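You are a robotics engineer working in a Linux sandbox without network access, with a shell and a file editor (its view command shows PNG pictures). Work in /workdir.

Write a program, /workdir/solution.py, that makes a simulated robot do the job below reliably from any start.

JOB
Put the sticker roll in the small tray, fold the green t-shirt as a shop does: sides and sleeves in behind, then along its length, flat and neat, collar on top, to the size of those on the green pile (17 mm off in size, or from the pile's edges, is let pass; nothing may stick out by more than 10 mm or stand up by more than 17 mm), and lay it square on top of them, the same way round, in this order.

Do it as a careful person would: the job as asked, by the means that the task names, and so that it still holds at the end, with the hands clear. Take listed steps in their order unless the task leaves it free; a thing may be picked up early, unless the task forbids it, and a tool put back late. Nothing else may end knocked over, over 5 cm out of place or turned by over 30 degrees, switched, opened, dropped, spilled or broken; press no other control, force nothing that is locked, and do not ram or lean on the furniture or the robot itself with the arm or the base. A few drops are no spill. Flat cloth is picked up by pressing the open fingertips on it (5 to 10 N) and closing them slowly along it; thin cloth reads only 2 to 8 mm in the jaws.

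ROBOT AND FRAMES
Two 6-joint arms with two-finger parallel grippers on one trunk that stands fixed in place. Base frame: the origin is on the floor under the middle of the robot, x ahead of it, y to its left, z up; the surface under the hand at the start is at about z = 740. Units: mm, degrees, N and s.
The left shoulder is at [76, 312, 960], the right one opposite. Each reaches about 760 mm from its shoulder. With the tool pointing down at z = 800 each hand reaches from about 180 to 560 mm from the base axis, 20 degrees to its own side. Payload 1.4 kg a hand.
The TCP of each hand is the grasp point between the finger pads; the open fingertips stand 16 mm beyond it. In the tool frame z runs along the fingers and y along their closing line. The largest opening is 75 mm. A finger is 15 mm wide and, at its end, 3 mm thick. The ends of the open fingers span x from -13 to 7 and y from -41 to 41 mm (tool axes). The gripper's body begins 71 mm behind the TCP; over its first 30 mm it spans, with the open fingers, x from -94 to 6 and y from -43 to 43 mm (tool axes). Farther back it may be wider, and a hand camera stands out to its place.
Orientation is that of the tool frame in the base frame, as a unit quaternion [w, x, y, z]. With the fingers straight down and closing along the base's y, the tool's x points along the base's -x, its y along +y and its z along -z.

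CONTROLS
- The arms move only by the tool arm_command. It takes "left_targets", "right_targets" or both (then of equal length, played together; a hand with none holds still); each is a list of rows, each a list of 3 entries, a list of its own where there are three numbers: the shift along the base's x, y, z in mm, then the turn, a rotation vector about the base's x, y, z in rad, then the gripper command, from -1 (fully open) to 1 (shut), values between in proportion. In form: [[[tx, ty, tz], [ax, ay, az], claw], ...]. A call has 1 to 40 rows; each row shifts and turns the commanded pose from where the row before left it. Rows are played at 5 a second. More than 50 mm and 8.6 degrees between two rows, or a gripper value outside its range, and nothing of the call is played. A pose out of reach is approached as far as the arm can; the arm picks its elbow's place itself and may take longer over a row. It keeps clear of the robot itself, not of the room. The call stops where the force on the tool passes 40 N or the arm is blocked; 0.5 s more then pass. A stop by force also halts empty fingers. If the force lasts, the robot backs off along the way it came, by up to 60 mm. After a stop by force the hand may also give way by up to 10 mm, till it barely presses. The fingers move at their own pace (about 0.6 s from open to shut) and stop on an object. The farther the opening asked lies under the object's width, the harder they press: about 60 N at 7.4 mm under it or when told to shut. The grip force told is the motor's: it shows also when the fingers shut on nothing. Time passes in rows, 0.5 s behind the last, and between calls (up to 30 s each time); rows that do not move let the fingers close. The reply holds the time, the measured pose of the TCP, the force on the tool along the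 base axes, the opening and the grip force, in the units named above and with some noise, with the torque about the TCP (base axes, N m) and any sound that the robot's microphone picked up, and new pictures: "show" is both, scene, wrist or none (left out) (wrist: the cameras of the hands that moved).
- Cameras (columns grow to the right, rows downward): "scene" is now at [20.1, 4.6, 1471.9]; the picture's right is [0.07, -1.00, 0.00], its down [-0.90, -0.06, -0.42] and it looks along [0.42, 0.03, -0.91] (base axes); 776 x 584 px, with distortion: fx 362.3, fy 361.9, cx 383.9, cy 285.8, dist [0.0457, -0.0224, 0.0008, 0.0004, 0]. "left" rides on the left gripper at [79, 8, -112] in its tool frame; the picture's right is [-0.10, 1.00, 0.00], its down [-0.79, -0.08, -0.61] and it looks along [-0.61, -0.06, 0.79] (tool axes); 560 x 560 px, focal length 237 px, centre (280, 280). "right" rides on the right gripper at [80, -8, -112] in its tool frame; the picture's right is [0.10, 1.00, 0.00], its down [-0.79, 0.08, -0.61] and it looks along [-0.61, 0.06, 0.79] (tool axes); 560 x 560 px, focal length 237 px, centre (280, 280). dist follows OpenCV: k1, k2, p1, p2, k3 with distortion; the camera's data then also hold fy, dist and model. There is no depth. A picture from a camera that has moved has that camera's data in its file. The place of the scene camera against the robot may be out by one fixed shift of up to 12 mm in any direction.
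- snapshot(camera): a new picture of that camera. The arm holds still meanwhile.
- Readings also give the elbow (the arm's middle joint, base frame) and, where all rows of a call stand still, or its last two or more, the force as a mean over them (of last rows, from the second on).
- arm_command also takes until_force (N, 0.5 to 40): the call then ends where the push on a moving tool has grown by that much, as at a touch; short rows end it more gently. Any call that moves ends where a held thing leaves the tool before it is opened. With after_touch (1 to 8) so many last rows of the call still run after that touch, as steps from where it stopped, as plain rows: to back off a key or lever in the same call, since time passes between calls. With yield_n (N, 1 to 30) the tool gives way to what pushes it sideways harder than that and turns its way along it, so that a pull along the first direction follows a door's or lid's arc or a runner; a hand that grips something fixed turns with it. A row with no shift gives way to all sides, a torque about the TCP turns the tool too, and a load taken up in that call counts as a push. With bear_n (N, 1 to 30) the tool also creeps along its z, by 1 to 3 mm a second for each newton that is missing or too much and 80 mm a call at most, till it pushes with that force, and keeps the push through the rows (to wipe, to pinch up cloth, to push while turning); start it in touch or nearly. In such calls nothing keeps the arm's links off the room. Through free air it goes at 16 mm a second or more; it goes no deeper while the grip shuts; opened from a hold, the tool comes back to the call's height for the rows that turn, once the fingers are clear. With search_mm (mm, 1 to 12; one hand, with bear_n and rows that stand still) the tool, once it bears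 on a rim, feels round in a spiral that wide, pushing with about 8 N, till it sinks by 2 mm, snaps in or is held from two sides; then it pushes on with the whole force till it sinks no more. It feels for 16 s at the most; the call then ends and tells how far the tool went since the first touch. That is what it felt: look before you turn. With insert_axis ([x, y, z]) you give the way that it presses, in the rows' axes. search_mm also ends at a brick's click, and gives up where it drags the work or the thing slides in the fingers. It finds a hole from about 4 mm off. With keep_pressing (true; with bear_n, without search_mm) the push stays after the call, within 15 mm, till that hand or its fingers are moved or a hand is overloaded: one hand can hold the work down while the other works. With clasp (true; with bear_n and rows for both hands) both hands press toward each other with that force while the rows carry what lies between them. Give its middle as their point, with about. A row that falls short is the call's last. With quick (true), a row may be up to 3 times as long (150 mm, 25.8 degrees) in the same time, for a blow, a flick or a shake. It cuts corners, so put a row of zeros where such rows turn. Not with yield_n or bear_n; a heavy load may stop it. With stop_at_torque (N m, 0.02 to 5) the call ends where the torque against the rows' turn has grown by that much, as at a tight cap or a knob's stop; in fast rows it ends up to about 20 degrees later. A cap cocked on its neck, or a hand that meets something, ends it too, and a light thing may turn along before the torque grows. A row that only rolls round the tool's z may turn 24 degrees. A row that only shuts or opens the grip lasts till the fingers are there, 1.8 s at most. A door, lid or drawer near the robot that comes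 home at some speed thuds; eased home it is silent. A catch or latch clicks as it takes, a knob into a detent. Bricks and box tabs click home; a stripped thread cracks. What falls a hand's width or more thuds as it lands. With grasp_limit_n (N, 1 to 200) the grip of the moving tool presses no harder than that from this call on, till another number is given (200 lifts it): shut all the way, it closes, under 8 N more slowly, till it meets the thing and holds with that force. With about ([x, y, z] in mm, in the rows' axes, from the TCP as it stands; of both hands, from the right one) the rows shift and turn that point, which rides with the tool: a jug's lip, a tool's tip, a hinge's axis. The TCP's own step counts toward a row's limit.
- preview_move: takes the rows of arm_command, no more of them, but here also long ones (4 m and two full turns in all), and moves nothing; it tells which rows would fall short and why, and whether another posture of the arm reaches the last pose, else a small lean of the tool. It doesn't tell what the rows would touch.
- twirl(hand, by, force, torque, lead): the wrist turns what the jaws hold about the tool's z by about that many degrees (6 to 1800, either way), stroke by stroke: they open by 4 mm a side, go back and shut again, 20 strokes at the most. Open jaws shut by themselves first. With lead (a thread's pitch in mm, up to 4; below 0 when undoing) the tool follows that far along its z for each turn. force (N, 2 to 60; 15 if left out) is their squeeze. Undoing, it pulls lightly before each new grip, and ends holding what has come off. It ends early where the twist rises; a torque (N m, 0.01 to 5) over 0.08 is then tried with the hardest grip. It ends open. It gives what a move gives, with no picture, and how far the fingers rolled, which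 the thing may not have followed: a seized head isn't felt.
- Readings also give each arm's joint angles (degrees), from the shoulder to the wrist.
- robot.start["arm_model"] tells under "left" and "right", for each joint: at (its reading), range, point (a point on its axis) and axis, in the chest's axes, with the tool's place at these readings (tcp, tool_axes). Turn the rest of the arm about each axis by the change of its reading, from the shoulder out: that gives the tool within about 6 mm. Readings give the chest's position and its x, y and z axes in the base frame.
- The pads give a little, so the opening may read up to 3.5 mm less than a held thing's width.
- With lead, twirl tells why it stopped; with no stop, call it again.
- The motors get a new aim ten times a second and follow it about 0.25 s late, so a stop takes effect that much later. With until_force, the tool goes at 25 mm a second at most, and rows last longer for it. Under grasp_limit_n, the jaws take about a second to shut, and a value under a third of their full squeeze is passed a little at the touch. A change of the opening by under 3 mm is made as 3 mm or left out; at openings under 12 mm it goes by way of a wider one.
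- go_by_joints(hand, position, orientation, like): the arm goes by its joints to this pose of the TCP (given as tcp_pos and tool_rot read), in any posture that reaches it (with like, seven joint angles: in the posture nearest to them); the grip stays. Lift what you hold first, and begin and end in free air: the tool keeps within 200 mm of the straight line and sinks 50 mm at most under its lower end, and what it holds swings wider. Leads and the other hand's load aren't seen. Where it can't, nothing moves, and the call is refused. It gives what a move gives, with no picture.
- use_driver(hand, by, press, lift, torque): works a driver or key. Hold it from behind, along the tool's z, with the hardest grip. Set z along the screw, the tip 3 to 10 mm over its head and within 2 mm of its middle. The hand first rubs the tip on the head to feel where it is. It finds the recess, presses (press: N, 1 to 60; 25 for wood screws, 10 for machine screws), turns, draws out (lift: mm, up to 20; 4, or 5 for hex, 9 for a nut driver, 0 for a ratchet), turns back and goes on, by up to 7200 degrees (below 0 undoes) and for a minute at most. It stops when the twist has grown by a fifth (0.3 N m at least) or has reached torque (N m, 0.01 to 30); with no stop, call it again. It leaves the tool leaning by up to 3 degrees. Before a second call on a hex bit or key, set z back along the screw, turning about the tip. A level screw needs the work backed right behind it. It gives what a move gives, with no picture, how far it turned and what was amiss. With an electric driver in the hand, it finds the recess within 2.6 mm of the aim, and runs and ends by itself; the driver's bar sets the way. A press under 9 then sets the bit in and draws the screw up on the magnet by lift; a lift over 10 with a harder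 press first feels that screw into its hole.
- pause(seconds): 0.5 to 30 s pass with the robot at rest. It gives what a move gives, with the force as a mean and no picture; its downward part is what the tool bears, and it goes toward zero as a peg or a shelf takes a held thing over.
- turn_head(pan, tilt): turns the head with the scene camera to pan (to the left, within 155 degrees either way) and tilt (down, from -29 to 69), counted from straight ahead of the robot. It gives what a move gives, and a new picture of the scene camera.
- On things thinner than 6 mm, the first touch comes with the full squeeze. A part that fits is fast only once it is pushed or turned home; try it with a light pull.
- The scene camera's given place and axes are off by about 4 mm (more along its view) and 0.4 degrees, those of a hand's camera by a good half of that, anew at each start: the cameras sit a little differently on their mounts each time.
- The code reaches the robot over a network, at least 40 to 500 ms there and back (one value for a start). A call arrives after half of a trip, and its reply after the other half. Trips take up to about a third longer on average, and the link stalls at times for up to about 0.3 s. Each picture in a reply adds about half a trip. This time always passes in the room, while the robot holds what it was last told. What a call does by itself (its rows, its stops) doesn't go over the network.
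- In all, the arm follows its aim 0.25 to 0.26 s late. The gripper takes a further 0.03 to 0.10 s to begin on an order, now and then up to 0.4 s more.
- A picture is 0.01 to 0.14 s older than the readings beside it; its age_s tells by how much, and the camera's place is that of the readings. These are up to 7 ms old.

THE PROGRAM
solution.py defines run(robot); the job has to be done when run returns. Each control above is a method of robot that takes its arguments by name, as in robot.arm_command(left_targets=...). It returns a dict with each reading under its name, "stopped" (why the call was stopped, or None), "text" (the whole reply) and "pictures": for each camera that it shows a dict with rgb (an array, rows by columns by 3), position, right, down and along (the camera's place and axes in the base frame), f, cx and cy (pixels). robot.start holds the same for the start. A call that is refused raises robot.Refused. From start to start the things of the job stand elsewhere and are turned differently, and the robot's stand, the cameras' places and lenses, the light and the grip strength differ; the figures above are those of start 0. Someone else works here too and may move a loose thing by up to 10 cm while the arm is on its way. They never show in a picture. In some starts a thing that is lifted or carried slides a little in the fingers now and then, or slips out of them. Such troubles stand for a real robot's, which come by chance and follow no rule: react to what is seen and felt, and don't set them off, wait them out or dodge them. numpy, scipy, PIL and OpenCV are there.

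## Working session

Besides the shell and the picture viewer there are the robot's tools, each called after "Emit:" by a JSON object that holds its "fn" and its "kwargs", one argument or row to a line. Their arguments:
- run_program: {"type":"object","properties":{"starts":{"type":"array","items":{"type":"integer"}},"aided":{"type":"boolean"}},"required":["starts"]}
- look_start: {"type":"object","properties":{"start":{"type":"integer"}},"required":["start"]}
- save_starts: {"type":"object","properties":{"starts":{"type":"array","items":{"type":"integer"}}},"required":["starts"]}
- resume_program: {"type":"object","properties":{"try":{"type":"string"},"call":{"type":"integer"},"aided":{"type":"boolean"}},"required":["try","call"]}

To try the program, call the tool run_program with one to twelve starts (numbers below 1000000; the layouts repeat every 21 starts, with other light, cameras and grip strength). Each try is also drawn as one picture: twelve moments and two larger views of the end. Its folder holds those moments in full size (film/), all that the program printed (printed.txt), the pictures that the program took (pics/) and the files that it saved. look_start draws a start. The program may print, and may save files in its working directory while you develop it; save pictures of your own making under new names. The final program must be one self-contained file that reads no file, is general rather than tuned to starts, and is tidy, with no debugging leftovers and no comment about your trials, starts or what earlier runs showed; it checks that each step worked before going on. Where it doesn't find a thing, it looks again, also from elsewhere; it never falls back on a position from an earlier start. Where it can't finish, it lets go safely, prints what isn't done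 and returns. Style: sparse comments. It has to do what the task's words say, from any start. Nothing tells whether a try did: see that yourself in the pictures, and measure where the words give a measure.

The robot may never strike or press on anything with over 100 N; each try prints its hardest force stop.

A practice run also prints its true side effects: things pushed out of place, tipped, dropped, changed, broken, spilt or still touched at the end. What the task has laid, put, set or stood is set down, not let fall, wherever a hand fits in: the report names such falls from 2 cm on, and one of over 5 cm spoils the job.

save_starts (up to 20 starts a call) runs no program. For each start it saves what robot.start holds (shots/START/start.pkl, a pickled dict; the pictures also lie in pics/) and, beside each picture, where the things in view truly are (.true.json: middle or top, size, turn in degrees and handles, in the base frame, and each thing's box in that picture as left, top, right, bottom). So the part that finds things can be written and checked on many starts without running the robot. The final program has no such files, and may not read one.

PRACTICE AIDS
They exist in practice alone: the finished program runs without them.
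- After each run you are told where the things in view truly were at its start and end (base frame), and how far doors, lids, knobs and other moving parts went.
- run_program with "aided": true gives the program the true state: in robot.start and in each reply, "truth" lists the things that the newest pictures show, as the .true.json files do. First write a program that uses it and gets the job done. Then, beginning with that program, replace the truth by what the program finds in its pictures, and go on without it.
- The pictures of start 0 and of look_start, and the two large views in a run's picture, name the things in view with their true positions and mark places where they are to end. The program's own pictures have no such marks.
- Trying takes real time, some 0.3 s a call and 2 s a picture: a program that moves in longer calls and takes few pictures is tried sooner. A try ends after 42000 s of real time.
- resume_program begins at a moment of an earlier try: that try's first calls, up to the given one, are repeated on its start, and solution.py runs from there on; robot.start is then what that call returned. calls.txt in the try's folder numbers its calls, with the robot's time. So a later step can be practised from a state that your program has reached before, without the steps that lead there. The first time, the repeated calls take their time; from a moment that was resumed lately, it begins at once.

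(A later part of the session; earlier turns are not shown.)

```bash
cd /workdir && ls && cat src/d_cloth.py && cat src/x1.py
```

```text
__pycache__
cal.pkl
cal.py
cal.txt
coll.pkl
crop.py
e1.py
e2.py
e3.py
fake.py
layouts.pkl
lib.py
mk.sh
mont.py
off.py
om.py
pics
prev_s.pkl
reg.pkl
runs
shots
sm.sh
solution.py
src
src_v1
src_v2
start0
sum.py
t1.py
t10.py
t11.py
t12.py
t13.py
t14.py
t15.py
t16.py
t17.py
t18.py
t19.py
t2.py
t20.py
t21.py
t22.py
t23.py
t3.py
t4.py
t5.py
t6.py
t7.py
t8.py
t9.py
views.sh
vis.py


# ---------------------------------------------------------------- cloth

P = dict(open=46, force=10, rows=8, rel_roll=25, far_roll=15, rel_z=8, rel_open=30, over2=0, mid_open=70, mid_force=13, inset=48, lean1=15, in1=280,
         lay_roll=35, lay_z=14, lay_open=35, lay_drag=8, collar=230, width=186, high1=345, drag1=25, in2=180, high2=160, dry=0,
         taut=4, mid_taut=4, lean=36, h0=0, hem_in=24, top_in=28, hem_low=0, tuft=0.45)


def raised(poses, height):
    return {s: (p + height * UP, R) for s, (p, R) in poses.items()}


def pinch(arms, poses, shirt, opening, force, gather=np.zeros(3), looks=(50, 24)):
    """Presses the open fingertips on the cloth and gathers it; the finger that stands toward `gather` stays in its place."""
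    if np.linalg.norm(poses['left'][0] - poses['right'][0]) < 250:
        arms.travel({s: (p + vec(0, 110 * np.sign(SHOULDER[s][1]), 140), R) for s, (p, R) in poses.items()}, opening=opening)
    arms.travel(raised(poses, looks[0] + 25), opening=opening)
    for height in looks:
        arms.move(raised(poses, height), step=25, rest=1, level=True, show='wrist')
        for s in SIDES * (not P['dry'] or TAG[0] == 'a'):
            arms.locate(s, lambda *view: fit_outline(*view, shirt.field, shirt.z, shirt.z > CLOTH))
            if shirt.z > CLOTH:
                arms.locate(s, lambda *view: shirt.print.fit(*view, 2.5))
    arms.move(raised(poses, 12), level=True)
    above = {s: arms.pose(s) for s in SIDES}
    bent = {s: give(s, *above[s], force + 1) for s in SIDES}
    arms.nudge({s: at(poses[s][0], TABLE) - above[s][0] for s in SIDES}, [opening] * 2)
    arms.nudge({s: -bent[s] for s in SIDES}, [opening] * 3, show='wrist')
    dbg_pics(arms, TAG[0] + '_press', SIDES)
    pressed = {s: arms.pose(s)[0] for s in SIDES}
    arms.nudge({s: gather * (opening / 2 - 2) + 0.01 * UP for s in SIDES}, [*np.linspace(opening, 12, P['rows'])[1:], 0], bear_n=force, insert_axis=[0, 0, -1])
    closed = {s: arms.pose(s)[0] for s in SIDES}
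    arms.nudge({s: bent[s] + np.r_[8 * gather + 22 * UP, 0, 0, 0] for s in SIDES}, [0] * 4)
    arms.aim.update({s: arms.read(s) for s in SIDES})
    dbg('PINCH', TAG[0], [(s, (pressed[s] - poses[s][0]).round().tolist(), (closed[s] - poses[s][0] - gather * (opening / 2 - 2)).round().tolist(), arms.width(s)) for s in SIDES])
    if min(arms.width(s) for s in SIDES) < 1.0:
        raise Failed('missed')
    return {s: at(closed[s], TABLE) for s in SIDES}


def let_go(arms, opening, back=50):
    arms.fingers(SIDES, [opening] * 2)
    now = {s: arms.pose(s) for s in SIDES}
    arms.move({s: (tip + back * unit(UP - R[:, 2]), R) for s, (tip, R) in now.items()}, step=25, show='wrist')
    dbg_truth(arms, 'free')
    dbg_pics(arms, TAG[0] + '_free', SIDES)


def fold_side(arms, shirt, sign, t_hem, t_top, goal=None):
    """Lifts the fold line till the side hangs free and lays it down with the side underneath."""
    hem, top = SIDES[::-sign]
    places = {hem: shirt.point(P['hem_in'], t_hem), top: shirt.point(shirt.top_at(t_top) - P['top_in'], t_top)}
    u = unit(places[top] - places[hem])
    out = np.cross(UP, u) * sign
    poses, lack = arms.fit(places, {hem: tool(heading(-u), -12), top: tool(heading(-u), P['lean1'] if goal else 25)}, level=True, spare=12)
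    dbg('fold', sign, {s: p.round() for s, p in places.items()}, lack, dbg_lean(poses))
    held = pinch(arms, poses, shirt, P['open'], P['force'], -out)
    taken = {s: poses[s][1] for s in SIDES}
    middle = (places['left'] + places['right']) / 2
    reach = np.linalg.norm(places['right'] - places['left']) / 2 + P['taut']
    shift, turn = (goal[0] + way(goal[1]) * (reach + P['hem_in']) - middle, wrap(goal[1] - heading(u))) if goal else (np.zeros(3), 0)

    def line(centre, turned, roll=0.0, dip=0.0):
        Q = spin(UP * np.radians(turn * turned))
        lean = spin(np.cross(UP, Q @ out) * np.radians(roll))
        return {hem: centre - Q @ u * reach - dip * UP, top: centre + Q @ u * reach}, {s: lean @ Q @ taken[s] for s in SIDES}

    def centre(inward, height, moved=1.0):
        return at(middle + shift * moved - spin(UP * np.radians(turn * moved)) @ out * inward, TABLE + height)

    def station(inward, height, roll, moved=1.0, dip=0.0):
        return line(centre(inward, height, moved), moved, roll, dip)

    end = P['open'] / 2 - 2
    if goal:
        roll, high, inward = P['rel_roll'], P['high1'], P['in1'] + end
        a, b = centre(200, high, 0), centre(inward, high)
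        arms.carry([station(70, 90, 0, 0), station(115, 140, 0, 0), station(160, 200, 0, 0)] +
                   [line(a + (b - a) * f, f) for f in (0, 0.25, 0.5, 0.75, 1)], step=32, rest=1, show='both')
        low = P['in1'] - P['drag1']
        down = [station(inward - 15, low, 0)] + [station(end + P['drag1'] + h - 15, h, roll * (1 - h / low)) for h in (low * 0.75, low * 0.5)]
        down += [station(end + 95, 65, roll), station(end + 45, 22, roll)]
    else:
        roll, high, inward = P['far_roll'], P['high2'], P['in2']
        end -= P['over2']
        arms.carry([station(65, 75, 0), station(105, 120, 0), station(150, high - 8, 0), station(inward, high, 0)], step=25, rest=2, show='both')
        down = [station(end + (inward - end) * f, high * f + P['rel_z'] * (1 - f), roll, dip=P['hem_low'] * d) for f, d in ((0.7, 0.7), (0.4, 1), (0.15, 0.45))]
    dbg_truth(arms, 'top')
    dbg_pics(arms, TAG[0] + '_top')
    arms.carry(down + [station(end, P['rel_z'], roll)], step=20, show='wrist')
    dbg_truth(arms, 'down')
    dbg_pics(arms, TAG[0] + '_down', SIDES)
    let_go(arms, P['rel_open'])


def push_pile(arms, pile, shift):
    """Slides the pile sideways with two fingertips at its lowest shirt."""
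    across = pile.v * np.sign(shift @ pile.v)
    along = unit(shift)
    R = tool(heading(across), -14)
    touch = at(pile.middle - along * (PILE_WIDTH / 2 + 5) / (along @ across), TABLE + 8)
    start = touch - 28 * across
    arms.travel({'right': (start + 140 * UP, R)}, opening=75, rest=1, show='wrist')
    arms.locate('right', lambda *view: pile.print.fit(*view, 2.5))
    arms.carry([({'right': start + h * UP}, {'right': R}) for h in (40, 0)], step=25, level=True)
    arms.carry([({'right': p}, {'right': R}) for p in (touch, touch + shift / 2, touch + shift)], step=12, level=True, show='wrist')
    dbg_pics(arms, 'push%d' % (across[1] > 0), ['right'])
    arms.carry([({'right': start + shift + h * UP}, {'right': R}) for h in (0, 140)], step=30)


def pile_shift(pile, strip):
    """The push that brings the pile within easy reach of the left hand and leaves it clear of the shirt."""
    along = way(heading(pile.v) + np.clip(wrap(heading(vec(400, -255, 0) - pile.middle) - heading(pile.v)), -25, 25))
    for far in range(0, 400, 5):
        middle = pile.middle + far * along
        gap = min(-strip.half - strip.local(middle + pile.v * PILE_WIDTH / 2 + pile.u * k * PILE_LENGTH / 2)[1] for k in (-1, 1))
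        if gap < 30 or np.linalg.norm((middle + 122 * pile.u + 48 * pile.v - SHOULDER['left'])[:2]) < 690:
            break
    return far * along


def fold_onto_pile(arms, strip, pile):
    s_fold = strip.length - P['collar']
    edges = strip.edge_at(s_fold, 1), strip.edge_at(s_fold, -1)
    places = {'left': strip.point(s_fold, edges[0] - P['inset']), 'right': strip.point(s_fold, edges[1] + P['inset'])}
    v = strip.v
    poses, lack = arms.fit(places, {'left': tool(heading(v), P['lean']), 'right': tool(heading(-v), P['lean'])}, level=True, spare=9)
    dbg('length fold', {s: p.round() for s, p in places.items()}, lack, dbg_lean(poses))
    middle = strip.point(s_fold, np.mean(edges), TABLE)
    offset = {s: at(places[s] - middle, 0) for s in SIDES}
    turn = wrap(heading(pile.u) - heading(strip.u))
    tuft = P['mid_open'] * P['tuft']
    hang = P['collar'] - tuft - 4
    top = pile.middle[2] + 4
    end = at(pile.middle - pile.u * (117 - tuft), top)

    def station(centre, turned, roll=0.0):
        Q = spin(UP * np.radians(turn * turned))
        lean = spin(-Q @ v * np.radians(roll))
        return {s: centre + Q @ (offset[s] + P['mid_taut'] * unit(offset[s])) for s in SIDES}, {s: lean @ Q @ poses[s][1] for s in SIDES}

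    roll = P['lay_roll']
    low = end + UP * P['lay_z']
    tips, wanted = station(low + 110 * UP + 30 * pile.u, 1, roll / 2)
    arms.travel({s: (tips[s] + vec(0, 60 * np.sign(SHOULDER[s][1]), 10), wanted[s]) for s in SIDES}, opening=70)
    arms.carry([(tips, wanted)], rest=1, show='wrist')
    for s in SIDES:
        arms.locate(s, lambda *view: pile.print.fit(*view, 1.5))
    arms.carry([station(low + 45 * UP + 20 * pile.u, 1, roll)], rest=1, show='wrist')
    for s in SIDES:
        arms.locate(s, lambda *view: pile.print.fit(*view, 1.5))
    arms.carry([(tips, wanted)])
    arms.move({s: (tips[s] + vec(0, 90 * np.sign(SHOULDER[s][1]), 10), arms.pose(s)[1]) for s in SIDES})

    pinch(arms, poses, strip, P['mid_open'], P['mid_force'], looks=(90, 45))
    high = at(middle, top + hang + 8)
    far = at(pile.middle + pile.u * (114 + P['lay_drag']), high[2])
    arms.carry([station(middle + 45 * UP, 0), station(middle + 140 * UP, 0), station(high, 0)], step=24, show='both')
    dbg_truth(arms, 'hang')
    dbg_pics(arms, TAG[0] + '_hang')
    arms.carry([station(high + (far - high) * f, f, roll * f) for f in (0.25, 0.5, 0.75, 1)], step=22, turn=6, rest=2, show='both')
    dbg_truth(arms, 'over')
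    dbg_pics(arms, TAG[0] + '_over')

    far = at(far, top + hang - 12 + P['h0'])

    def lay(f):
        return station(far + (low - far) * f, 1, roll)

    arms.carry([lay(0), lay(0.15), lay(0.3), lay(0.5)], step=20, show='both')
    dbg_truth(arms, 'half')
    dbg_pics(arms, TAG[0] + '_half')
    arms.carry([lay(0.7), lay(0.85), lay(1)], step=20, show='both')
    dbg_truth(arms, 'down')
    dbg_pics(arms, TAG[0] + '_down')
    let_go(arms, P['lay_open'])


def run(robot):
    k = dbg_layout(robot)
    i = [0, 1, 2, 3, 4, 5, 6, 7, 8, 9, 17, 13].index(k)
    V = dict(open=(34, 46)[i % 2], force=(10, 13)[i // 6], taut=(2, 6)[i // 2 % 2], over2=(0, 6, 12)[i % 3], hem_low=(0, 35)[i // 3 % 2],
             inset=(42, 50)[i // 2 % 2], mid_open=(60, 74)[i % 2], mid_force=(12, 16, 20)[i // 4])
    P.update(V)
    dbg('PARAM', k, V)
    arms = Arms(robot)
    try:
        arms.park()
        arms.now = robot.turn_head(pan=0, tilt=60)
        cam = arms.now['pictures']['scene']
        dbg_pic('map0', cam)
        layout = Layout(cam)
        shirt = Shirt(layout, layout.parts[0])
        pile = Stack(cam, points(layout.parts[1]).mean(0), 778)
        arms.blocks['pile'] = at(pile.middle, 782), pile.u, PILE_LENGTH, PILE_WIDTH
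        dbg('pile', pile.middle, heading(pile.u), pile.width, pile.length)
        half = P['width'] / 2 + 2
        TAG[0] = 'a'
        centre = vec(450, 0, CLOTH)
        fold_side(arms, shirt, -1, -half, -half, (vec(232, -35, CLOTH) - half * way(98), 8))
        cam = arms.overview()
        dbg_pic('map1', cam)
        layout = Layout(cam)
        one = Shirt(layout, layout.nearest(centre), way(8)) if not P['dry'] else dbg_fake(shirt, 228, -4, 126)
        dbg_strip(arms, one, 'one')
        TAG[0] = 'b'
        fold_side(arms, one, 1, one.edge_at(40, -1) + 2 * half, one.edge_at(370, -1) + 2 * half - 6)
        cam = arms.overview()
        dbg_pic('map2', cam)
        layout = Layout(cam, CLOTH + 5)
        strip = Shirt(layout, layout.nearest(centre), one.u) if not P['dry'] else dbg_fake(shirt, 232, -35, 95)
        dbg_strip(arms, strip, 'strip')
        TAG[0] = 'c'
        shift = pile_shift(pile, strip)
        home = pile.middle
        if np.linalg.norm(shift) > 10:
            del arms.blocks['pile']
            push_pile(arms, pile, shift)
            cam = arms.overview()
            dbg_pic('map2b', cam)
            if P['dry']:
                pile.middle = pile.middle + shift
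            else:
                pile = Stack(cam, home + shift, 778)
            arms.blocks['pile'] = at(pile.middle, 782), pile.u, PILE_LENGTH, PILE_WIDTH
            dbg('PUSH', shift.round(), (pile.middle - home).round(), heading(pile.u))
        fold_onto_pile(arms, strip, pile)
        dbg_pic('map3', arms.overview())
        dbg_end(arms)
        del arms.blocks['pile']
        dbg_sides(arms, pile)
        if np.linalg.norm(home - pile.middle) > 10:
            pile.print.fit = lambda *a: None
            push_pile(arms, pile, home - pile.middle)
            dbg_pic('map4', arms.overview())
    except Failed as e:
        print('failed', TAG, e)
```

```bash
cd /workdir && cat src/a_geo.py src/c_bot.py
```

```text
import math
import re

import cv2
import numpy as np
from scipy import ndimage as ndi
from scipy.optimize import least_squares
from scipy.spatial.transform import Rotation

SIDES = ('left', 'right')
UP = np.array([0.0, 0.0, 1.0])
TABLE = 740.0
CLOTH = TABLE + 3
TIP = 16.0
PILE_LENGTH, PILE_WIDTH = 229.0, 189.0
SHOULDER = {'left': np.array([60.0, 300.0, 960.0]), 'right': np.array([60.0, -300.0, 960.0])}


class Failed(Exception):
    pass


# ---------------------------------------------------------------- geometry

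def vec(*a):
    return np.array(a, float)


def unit(v):
    return np.asarray(v, float) / np.linalg.norm(v)


def at(p, z):
    return vec(p[0], p[1], z)


def way(deg):
    return vec(np.cos(np.radians(deg)), np.sin(np.radians(deg)), 0)


def heading(v):
    return float(np.degrees(np.arctan2(v[1], v[0])))


def wrap(deg, period=360.0):
    return (deg + period / 2) % period - period / 2


def spin(rotvec):
    return cv2.Rodrigues(np.asarray(rotvec, float))[0]


def tool(towards, pitch=0.0, roll=0.0):
    """Fingers down, camera side at heading `towards`. Pitch leans the wrist to the camera side,
    roll tips the hand about that heading."""
    x = way(towards)
    down = np.stack([x, np.cross(-UP, x), -UP], 1)
    return spin(x * np.radians(roll)) @ down @ spin([0, -np.radians(pitch), 0])


def turn_between(R, R0):
    return cv2.Rodrigues(R @ R0.T)[0].ravel()


def as_read(tip, R, error):
    return tip - error[:3], spin(-error[3:]) @ R


# Balls that stand for fingers, gripper, wrist, forearm and camera.
RADII = vec(20, 32, 40, 42, 38, 40, 41, 38, 55, 42, 42, 42, 42, 18)


def arm_shape(side, tip, R):
    """Room left to each limit of the arm, about in degrees, and the middles of its balls."""
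    x, z = R[:, 0], R[:, 2]
    wrist = tip - 44 * x - (166.3 + TIP) * z
    w = wrist - SHOULDER[side]
    r = math.hypot(w[0], w[1])
    e, n = vec(w[0] / r, w[1] / r, 0), vec(-w[1] / r, w[0] / r, 0)
    pitch = math.atan2(z @ e, -z[2])
    f, o = e * math.sin(pitch) - UP * math.cos(pitch), e * math.cos(pitch) + UP * math.sin(pitch)
    roll = math.atan2(o @ R[:, 1], -o @ x)
    r, h = r - 74 * math.sin(pitch) - 20, w[2] + 74 * math.cos(pitch)
    span = math.hypot(r, h)
    bend = math.acos(max(-1, min(1, (span ** 2 - 264.0 ** 2 - 252.2 ** 2) / (2 * 264.0 * 252.2))))
    shoulder = math.atan2(r, h) - math.atan2(252.2 * math.sin(bend), 264.0 + 252.2 * math.cos(bend))
    room = vec((514 - span) / 1.5, 158 - math.degrees(bend), 88 - abs(166.2 - math.degrees(pitch + shoulder + bend)),
               75 - abs(math.degrees(math.asin(z @ n))), 120 - abs(math.degrees(roll)), 85 - abs(heading(e)))
    knuckle, back = wrist - 74 * f, -(e * math.sin(shoulder + bend) + UP * math.cos(shoulder + bend))
    balls = [wrist + 42 * x + 165 * z, wrist + 30 * x + 122 * z, wrist + 22 * x + 82 * z, wrist - 22 * x + 82 * z, wrist + 38 * z,
             wrist, wrist + 61 * o + 5 * f, wrist + 55 * o - 40 * f, knuckle, *(knuckle + d * back for d in (60, 120, 180, 240)),
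             wrist + 123 * x + 54 * z]
    return room, np.array(balls)


def joint_motions(side, tip, R):
    """Shift and turn of the fingertips for one radian of each joint."""
    balls = arm_shape(side, tip, R)[1]
    wrist, knuckle = balls[5], balls[8]
    e = unit(at(wrist - SHOULDER[side], 0))
    n = np.cross(UP, e)
    joints = [(UP, SHOULDER[side]), (n, SHOULDER[side] + 20 * e), (n, knuckle + 252.2 * unit(balls[9] - knuckle)),
              (n, knuckle), (np.cross(n, unit(wrist - knuckle)), wrist), (R[:, 2], wrist)]
    return np.array([np.r_[np.cross(axis, tip - p), axis] for axis, p in joints]).T


def give(side, tip, R, force):
    """Shift and turn by which the soft joints give way when the fingertips press down with this force."""
    J = joint_motions(side, tip, R)
    torque = J[2] * force / 1000
    return J @ (np.repeat([0.011, 0.06], 3) * np.sign(torque) * np.maximum(np.abs(torque) - 0.3, 0))


class Calibration:
    """Estimates, from the hand cameras' views, how the fingertips truly lie against their readings:
    an offset at each joint and camera mount, and a shift, turn and scale of the scene camera's map."""

    def __init__(self):
        arm = [1.5, 1.5, 1.5, 2, 2, 2] + [2] * 3 + [0.3] * 3
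        self.normal = np.diag(1 / vec(*arm, *arm, 8, 8, 3, 0.4, 0.8, 0.3, 0.3) ** 2)
        self.evidence = np.zeros(31)
        self.state = np.zeros(31)

    def design(self, side, tip, R, mount):
        A, i, lever = np.zeros((6, 31)), 12 * SIDES.index(side), tip - vec(420, -50, TABLE)
        A[:, i:i + 6] = np.radians(joint_motions(side, tip, R))
        if mount:
            A[:3, i + 6:i + 9], A[3:, i + 9:i + 12] = R, np.radians(R)
        A[:3, 24:27], A[:3, 28] = np.eye(3), lever / 100
        A[:, [27, 29, 30]] = np.radians([np.r_[np.cross(axis, lever), axis] for axis in (UP, way(0), way(90))]).T
        return A

    def error(self, side, tip, R, mount=False):
        return self.design(side, tip, R, mount) @ self.state

    def add(self, side, tip, R, M, y):
        """Takes in equations M @ error = y of unit spread."""
        A = M @ self.design(side, tip, R, True)
        slack = np.diag(np.repeat([1.5, np.radians(0.4)], 3) ** 2)
        weighted = A.T @ np.linalg.inv(np.eye(len(M)) + M @ slack @ M.T)
        self.normal += weighted @ A
        self.evidence += weighted @ y
        self.state = np.linalg.solve(self.normal, self.evidence)


def shortfalls(poses, errors, blocks, spare):
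    """How far the poses come short of room at the joints, the table, the blocks on it, the robot's own deck and each other."""
    short, both = [], []
    for side, (tip, R) in poses.items():
        room, c = arm_shape(side, *as_read(tip, R, errors[side]))
        deck = np.hypot(np.maximum(c[:, 0] - 168, 0), np.maximum(c[:, 2] - 862, 0)) - RADII
        above = (c[:, 2] + errors[side][2] - RADII - TABLE)[2:]
        short += [spare - room, spare - deck / 1.5, (10 + spare - above) / 2]
        true = tip + (c - tip + errors[side][:3]) @ spin(errors[side][3:]).T
        both.append([c, true])
        for top, u, length, width in blocks:
            d = true[2:] - top
            outside = np.maximum([np.abs(d @ u) - length / 2, np.abs(d @ np.cross(UP, u)) - width / 2, d[:, 2]], 0)
            short.append(spare + 2 - (np.linalg.norm(outside, axis=0) - RADII[2:]) / 1.5)
    if len(both) == 2:
        gaps = np.min([np.linalg.norm(a[:, None] - b, axis=2) for a, b in zip(*both)], 0) - RADII[:, None] - RADII
        short.append(spare + 2 - gaps[1:].ravel() / 1.5)
    return np.maximum(np.concatenate(short), 0)


def fit_hands(tips, wanted, errors, blocks, before=None, level=False, spare=8.0):
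    """Orientations near the wanted ones that the arms can take, and what is still lacking.
    With level, the two fingertips of a hand stay at one height."""
    sides = list(tips)
    before = before or wanted

    def poses(x):
        return {s: (tips[s], spin(np.radians(x[3 * i:3 * i + 3])) @ before[s]) for i, s in enumerate(sides)}

    def cost(x):
        p = poses(x - 100)
        off = [np.degrees(turn_between(p[s][1], wanted[s])) for s in sides]
        return np.concatenate(off + [0.3 * (x - 100), 8 * shortfalls(p, errors, blocks, spare), [1000 * level * p[s][1][2, 1] for s in sides]])

    best = poses(least_squares(cost, np.full(3 * len(sides), 100.0), diff_step=1e-4, ftol=1e-3, max_nfev=30).x - 100)
    return best, shortfalls(best, errors, blocks, 0).max()


def project(cam, P):
    d = np.asarray(P, np.float32) - np.float32(cam['position'])
    z = np.maximum(d @ np.float32(cam['along']), 1.0)
    x, y = d @ np.float32(cam['right']) / z, d @ np.float32(cam['down']) / z
    if cam.get('dist') is not None:
        k1, k2, p1, p2, k3 = map(float, cam['dist'])
        r = np.minimum(x * x + y * y, 2.5)
        s = 1 + r * (k1 + r * (k2 + r * k3))
        x, y = x * s + 2 * p1 * x * y + p2 * (r + 2 * x * x), y * s + p1 * (r + 2 * y * y) + 2 * p2 * x * y
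    return np.stack([cam['f'] * x + cam['cx'], cam.get('fy', cam['f']) * y + cam['cy']], -1).astype(np.float32)


def rays(cam, uv):
    uv = np.asarray(uv, float).reshape(-1, 1, 2)
    K = np.array([[cam['f'], 0, cam['cx']], [0, cam.get('fy', cam['f']), cam['cy']], [0, 0, 1]], float)
    dist = np.zeros(5) if cam.get('dist') is None else np.asarray(cam['dist'], float)
    xy = cv2.undistortPoints(uv, K, dist).reshape(-1, 2)
    return xy[:, :1] * cam['right'] + xy[:, 1:] * cam['down'] + cam['along']


def onto(origin, directions, z):
    return origin + directions * ((z - origin[2]) / np.minimum(directions[:, 2], -1e-3))[:, None]



# ---------------------------------------------------------------- moving

def claw(mm):
    return float(np.clip(1 - mm / 37.5, -1, 1))


def homeward(side, tip):
    """The orientation with the fingers down and the camera toward the shoulder."""
    return tool(heading(SHOULDER[side] - tip))


class Arms:
    """Moves the fingertips in the scene camera's frame, allowing for each arm's last measured error."""

    def __init__(self, robot):
        self.robot = robot
        self.now = robot.start
        self.grip = {s: 1.0 if self.now[s + '_gripper_force'] > 20 else claw(self.width(s)) for s in SIDES}
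        self.calibration = Calibration()
        self.blocks = {}
        self.aim = {s: self.read(s) for s in SIDES}

    def width(self, side):
        return self.now[side + '_gripper_width']

    def read(self, side):
        w, x, y, z = self.now[side + '_tool_rot']
        R = Rotation.from_quat([x, y, z, w]).as_matrix()
        return np.array(self.now[side + '_tcp_pos']) + TIP * R[:, 2], R

    def pose(self, side):
        tip, R = self.read(side)
        error = self.calibration.error(side, tip, R)
        return tip + error[:3], spin(error[3:]) @ R

    def camera(self, side):
        """The hand camera's newest picture, with its true place."""
        tip, R = self.read(side)
        return moved(self.now['pictures'].get(side) or self.picture(side), tip, self.calibration.error(side, tip, R, True))

    def fit(self, tips, wanted, before=None, **options):
        errors = {s: self.calibration.error(s, tips[s], (before or wanted)[s]) for s in tips}
        return fit_hands(tips, wanted, errors, self.blocks.values(), before, **options)

    def play(self, rows, **options):
        """Plays the rows and tells how many of them were completed."""
        count = len(next(iter(rows.values())))
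        show = options.pop('show', None)
        for i in range(0, count, 40):
            extra = {'show': show} if show and i + 40 >= count else {}
            self.now = self.robot.arm_command(**{s + '_targets': r[i:i + 40] for s, r in rows.items()}, **options, **extra)
            cut = self.now['stopped'] or ''.join(re.findall(r'out of reach.*', self.now['text']))
            for s, part in rows.items():
                tip, R = self.aim[s]
                tcp = tip - TIP * R[:, 2]
                for shift, turn, self.grip[s] in part[i:i + 40]:
                    tcp, R = tcp + shift, spin(turn) @ R
                tip, seen = tcp + TIP * R[:, 2], self.read(s)
                astray = np.linalg.norm(tip - seen[0]) > 12 or np.linalg.norm(turn_between(R, seen[1])) > 0.07
                self.aim[s] = seen if cut or astray or 'bear_n' in options else (tip, R)
            if cut:
                dbg_state(self, rows, options)
                return i + int((re.findall(r'row (\d+)', cut) or [1])[0]) - 1
        dbg_state(self, rows, options)
        return count

    def rows(self, route, step, turn, opening):
        """Rows through the poses of the route, and the number of rows up to each pose."""
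        state, ends = dict(self.aim), []
        rows = {s: [] for s in route[0]}
        for poses in route:
            legs = {}
            for s, pose in poses.items():
                (tip0, R0), (tip, R) = state[s], as_read(*pose, self.calibration.error(s, *pose))
                state[s] = tip, R
                legs[s] = tip - TIP * R[:, 2] - tip0 + TIP * R0[:, 2], turn_between(R, R0)
            n = int(max(max(np.linalg.norm(d) / step, np.degrees(np.linalg.norm(r)) / turn) for d, r in legs.values())) + 1
            for s, (d, r) in legs.items():
                rows[s] += [[(d / n).tolist(), (r / n).tolist(), self.grip[s] if opening is None else claw(opening)]] * n
            ends.append(len(rows[s]))
        return rows, ends

    def carry(self, stations, step=45.0, turn=8.0, opening=None, level=False, rest=0, **options):
        """stations: for each one the fingertips' places and the orientations wanted there."""
        for spare in (8, 13, 19, 26):
            before, route = {s: self.pose(s)[1] for s in stations[0][0]}, []
            for tips, wanted in stations:
                poses, lack = self.fit(tips, wanted, before, level=level, spare=spare)
                if lack > 0:
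                    dbg('  lack %.1f' % lack, spare, {s: t.round() for s, t in tips.items()})
                before = {s: R for s, (_, R) in poses.items()}
                route.append(poses)
            rows, ends = self.rows(route, step, turn, opening)
            preview = self.robot.preview_move(**{s + '_targets': r[:40] for s, r in rows.items()})['text']
            if spare < 26 and 'fall short' in preview:
                dbg('  preview', spare, preview[:260])
                continue
            rows = {s: r + [[[0, 0, 0], [0, 0, 0], r[-1][2]]] * rest for s, r in rows.items()}
            done = self.play(rows, **options)
            if done >= ends[-1] or 'until_force' in options:
                return
            if 'force' in (self.now['stopped'] or ''):
                raise Failed('a hand met something on its way')
            stations = [station for station, end in zip(stations, ends) if end > done]
        raise Failed('a place is out of reach')

    def move(self, poses, **options):
        self.carry([({s: p for s, (p, _) in poses.items()}, {s: R for s, (_, R) in poses.items()})], **options)

    def travel(self, poses, **options):
        """Through free air, the wrists turning the way that their joints allow."""
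        legs = {}
        for s, (tip, R) in poses.items():
            tip0, R0 = self.pose(s)
            legs[s] = tip0, tip, turn_between(homeward(s, tip0).T @ R0, np.eye(3)), turn_between(homeward(s, tip).T @ R, np.eye(3))
        n = int(max(max(np.linalg.norm(b - a) / 88, np.degrees(np.linalg.norm(q - p)) / 22) for a, b, p, q in legs.values())) + 1
        stations = []
        for f in np.arange(1, n + 1) / n:
            tips = {s: a + (b - a) * f for s, (a, b, _, _) in legs.items()}
            stations.append((tips, {s: homeward(s, tips[s]) @ spin(p + (q - p) * f) for s, (_, _, p, q) in legs.items()}))
        self.carry(stations, **options)

    def nudge(self, motions, openings, **options):
        """Moves the command of each hand by a shift of its fingertips and a turn, in one row for each opening."""
        rows = {}
        for s, m in motions.items():
            m = np.r_[m, 0, 0, 0][:6] / len(openings)
            shift = m[:3] - TIP * np.cross(m[3:], self.read(s)[1][:, 2])
            rows[s] = [[shift.tolist(), m[3:].tolist(), claw(mm)] for mm in openings]
        self.play(rows, **options)

    def fingers(self, sides, openings, **options):
        self.nudge({s: np.zeros(3) for s in sides}, openings, **options)

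    def picture(self, camera):
        return self.robot.snapshot(camera=camera)['pictures'][camera]

    def locate(self, side, measure):
        """Improves the calibration by what the hand's camera shows; tells whether the landmark was seen."""
        tip, R = self.read(side)
        found = measure(self.now['pictures'].get(side) or self.picture(side), tip, self.calibration.error(side, tip, R, True))
        if found:
            self.calibration.add(side, tip, R, *found)
        return bool(found)

    def park(self, sides=SIDES):
        now = {s: self.pose(s) for s in sides}
        if any(tip[2] < 860 for tip, _ in now.values()):
            self.move({s: (at(tip + 40 * unit(at(SHOULDER[s] - tip, 0)) * (tip[0] > 420), max(tip[2], 880)), R) for s, (tip, R) in now.items()})
        if len(now) == 2 and np.linalg.norm(now['left'][0] - now['right'][0]) < 300:
            self.move({s: (self.pose(s)[0] + way(90) * 90 * np.sign(SHOULDER[s][1]), self.pose(s)[1]) for s in sides})
        goal = {s: vec(230, 520 * np.sign(SHOULDER[s][1]), 930) for s in sides}
        self.travel({s: (goal[s], tool(180 + 10 * np.sign(goal[s][1]))) for s in sides})

    def overview(self):
        self.park()
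        return self.picture('scene')
```

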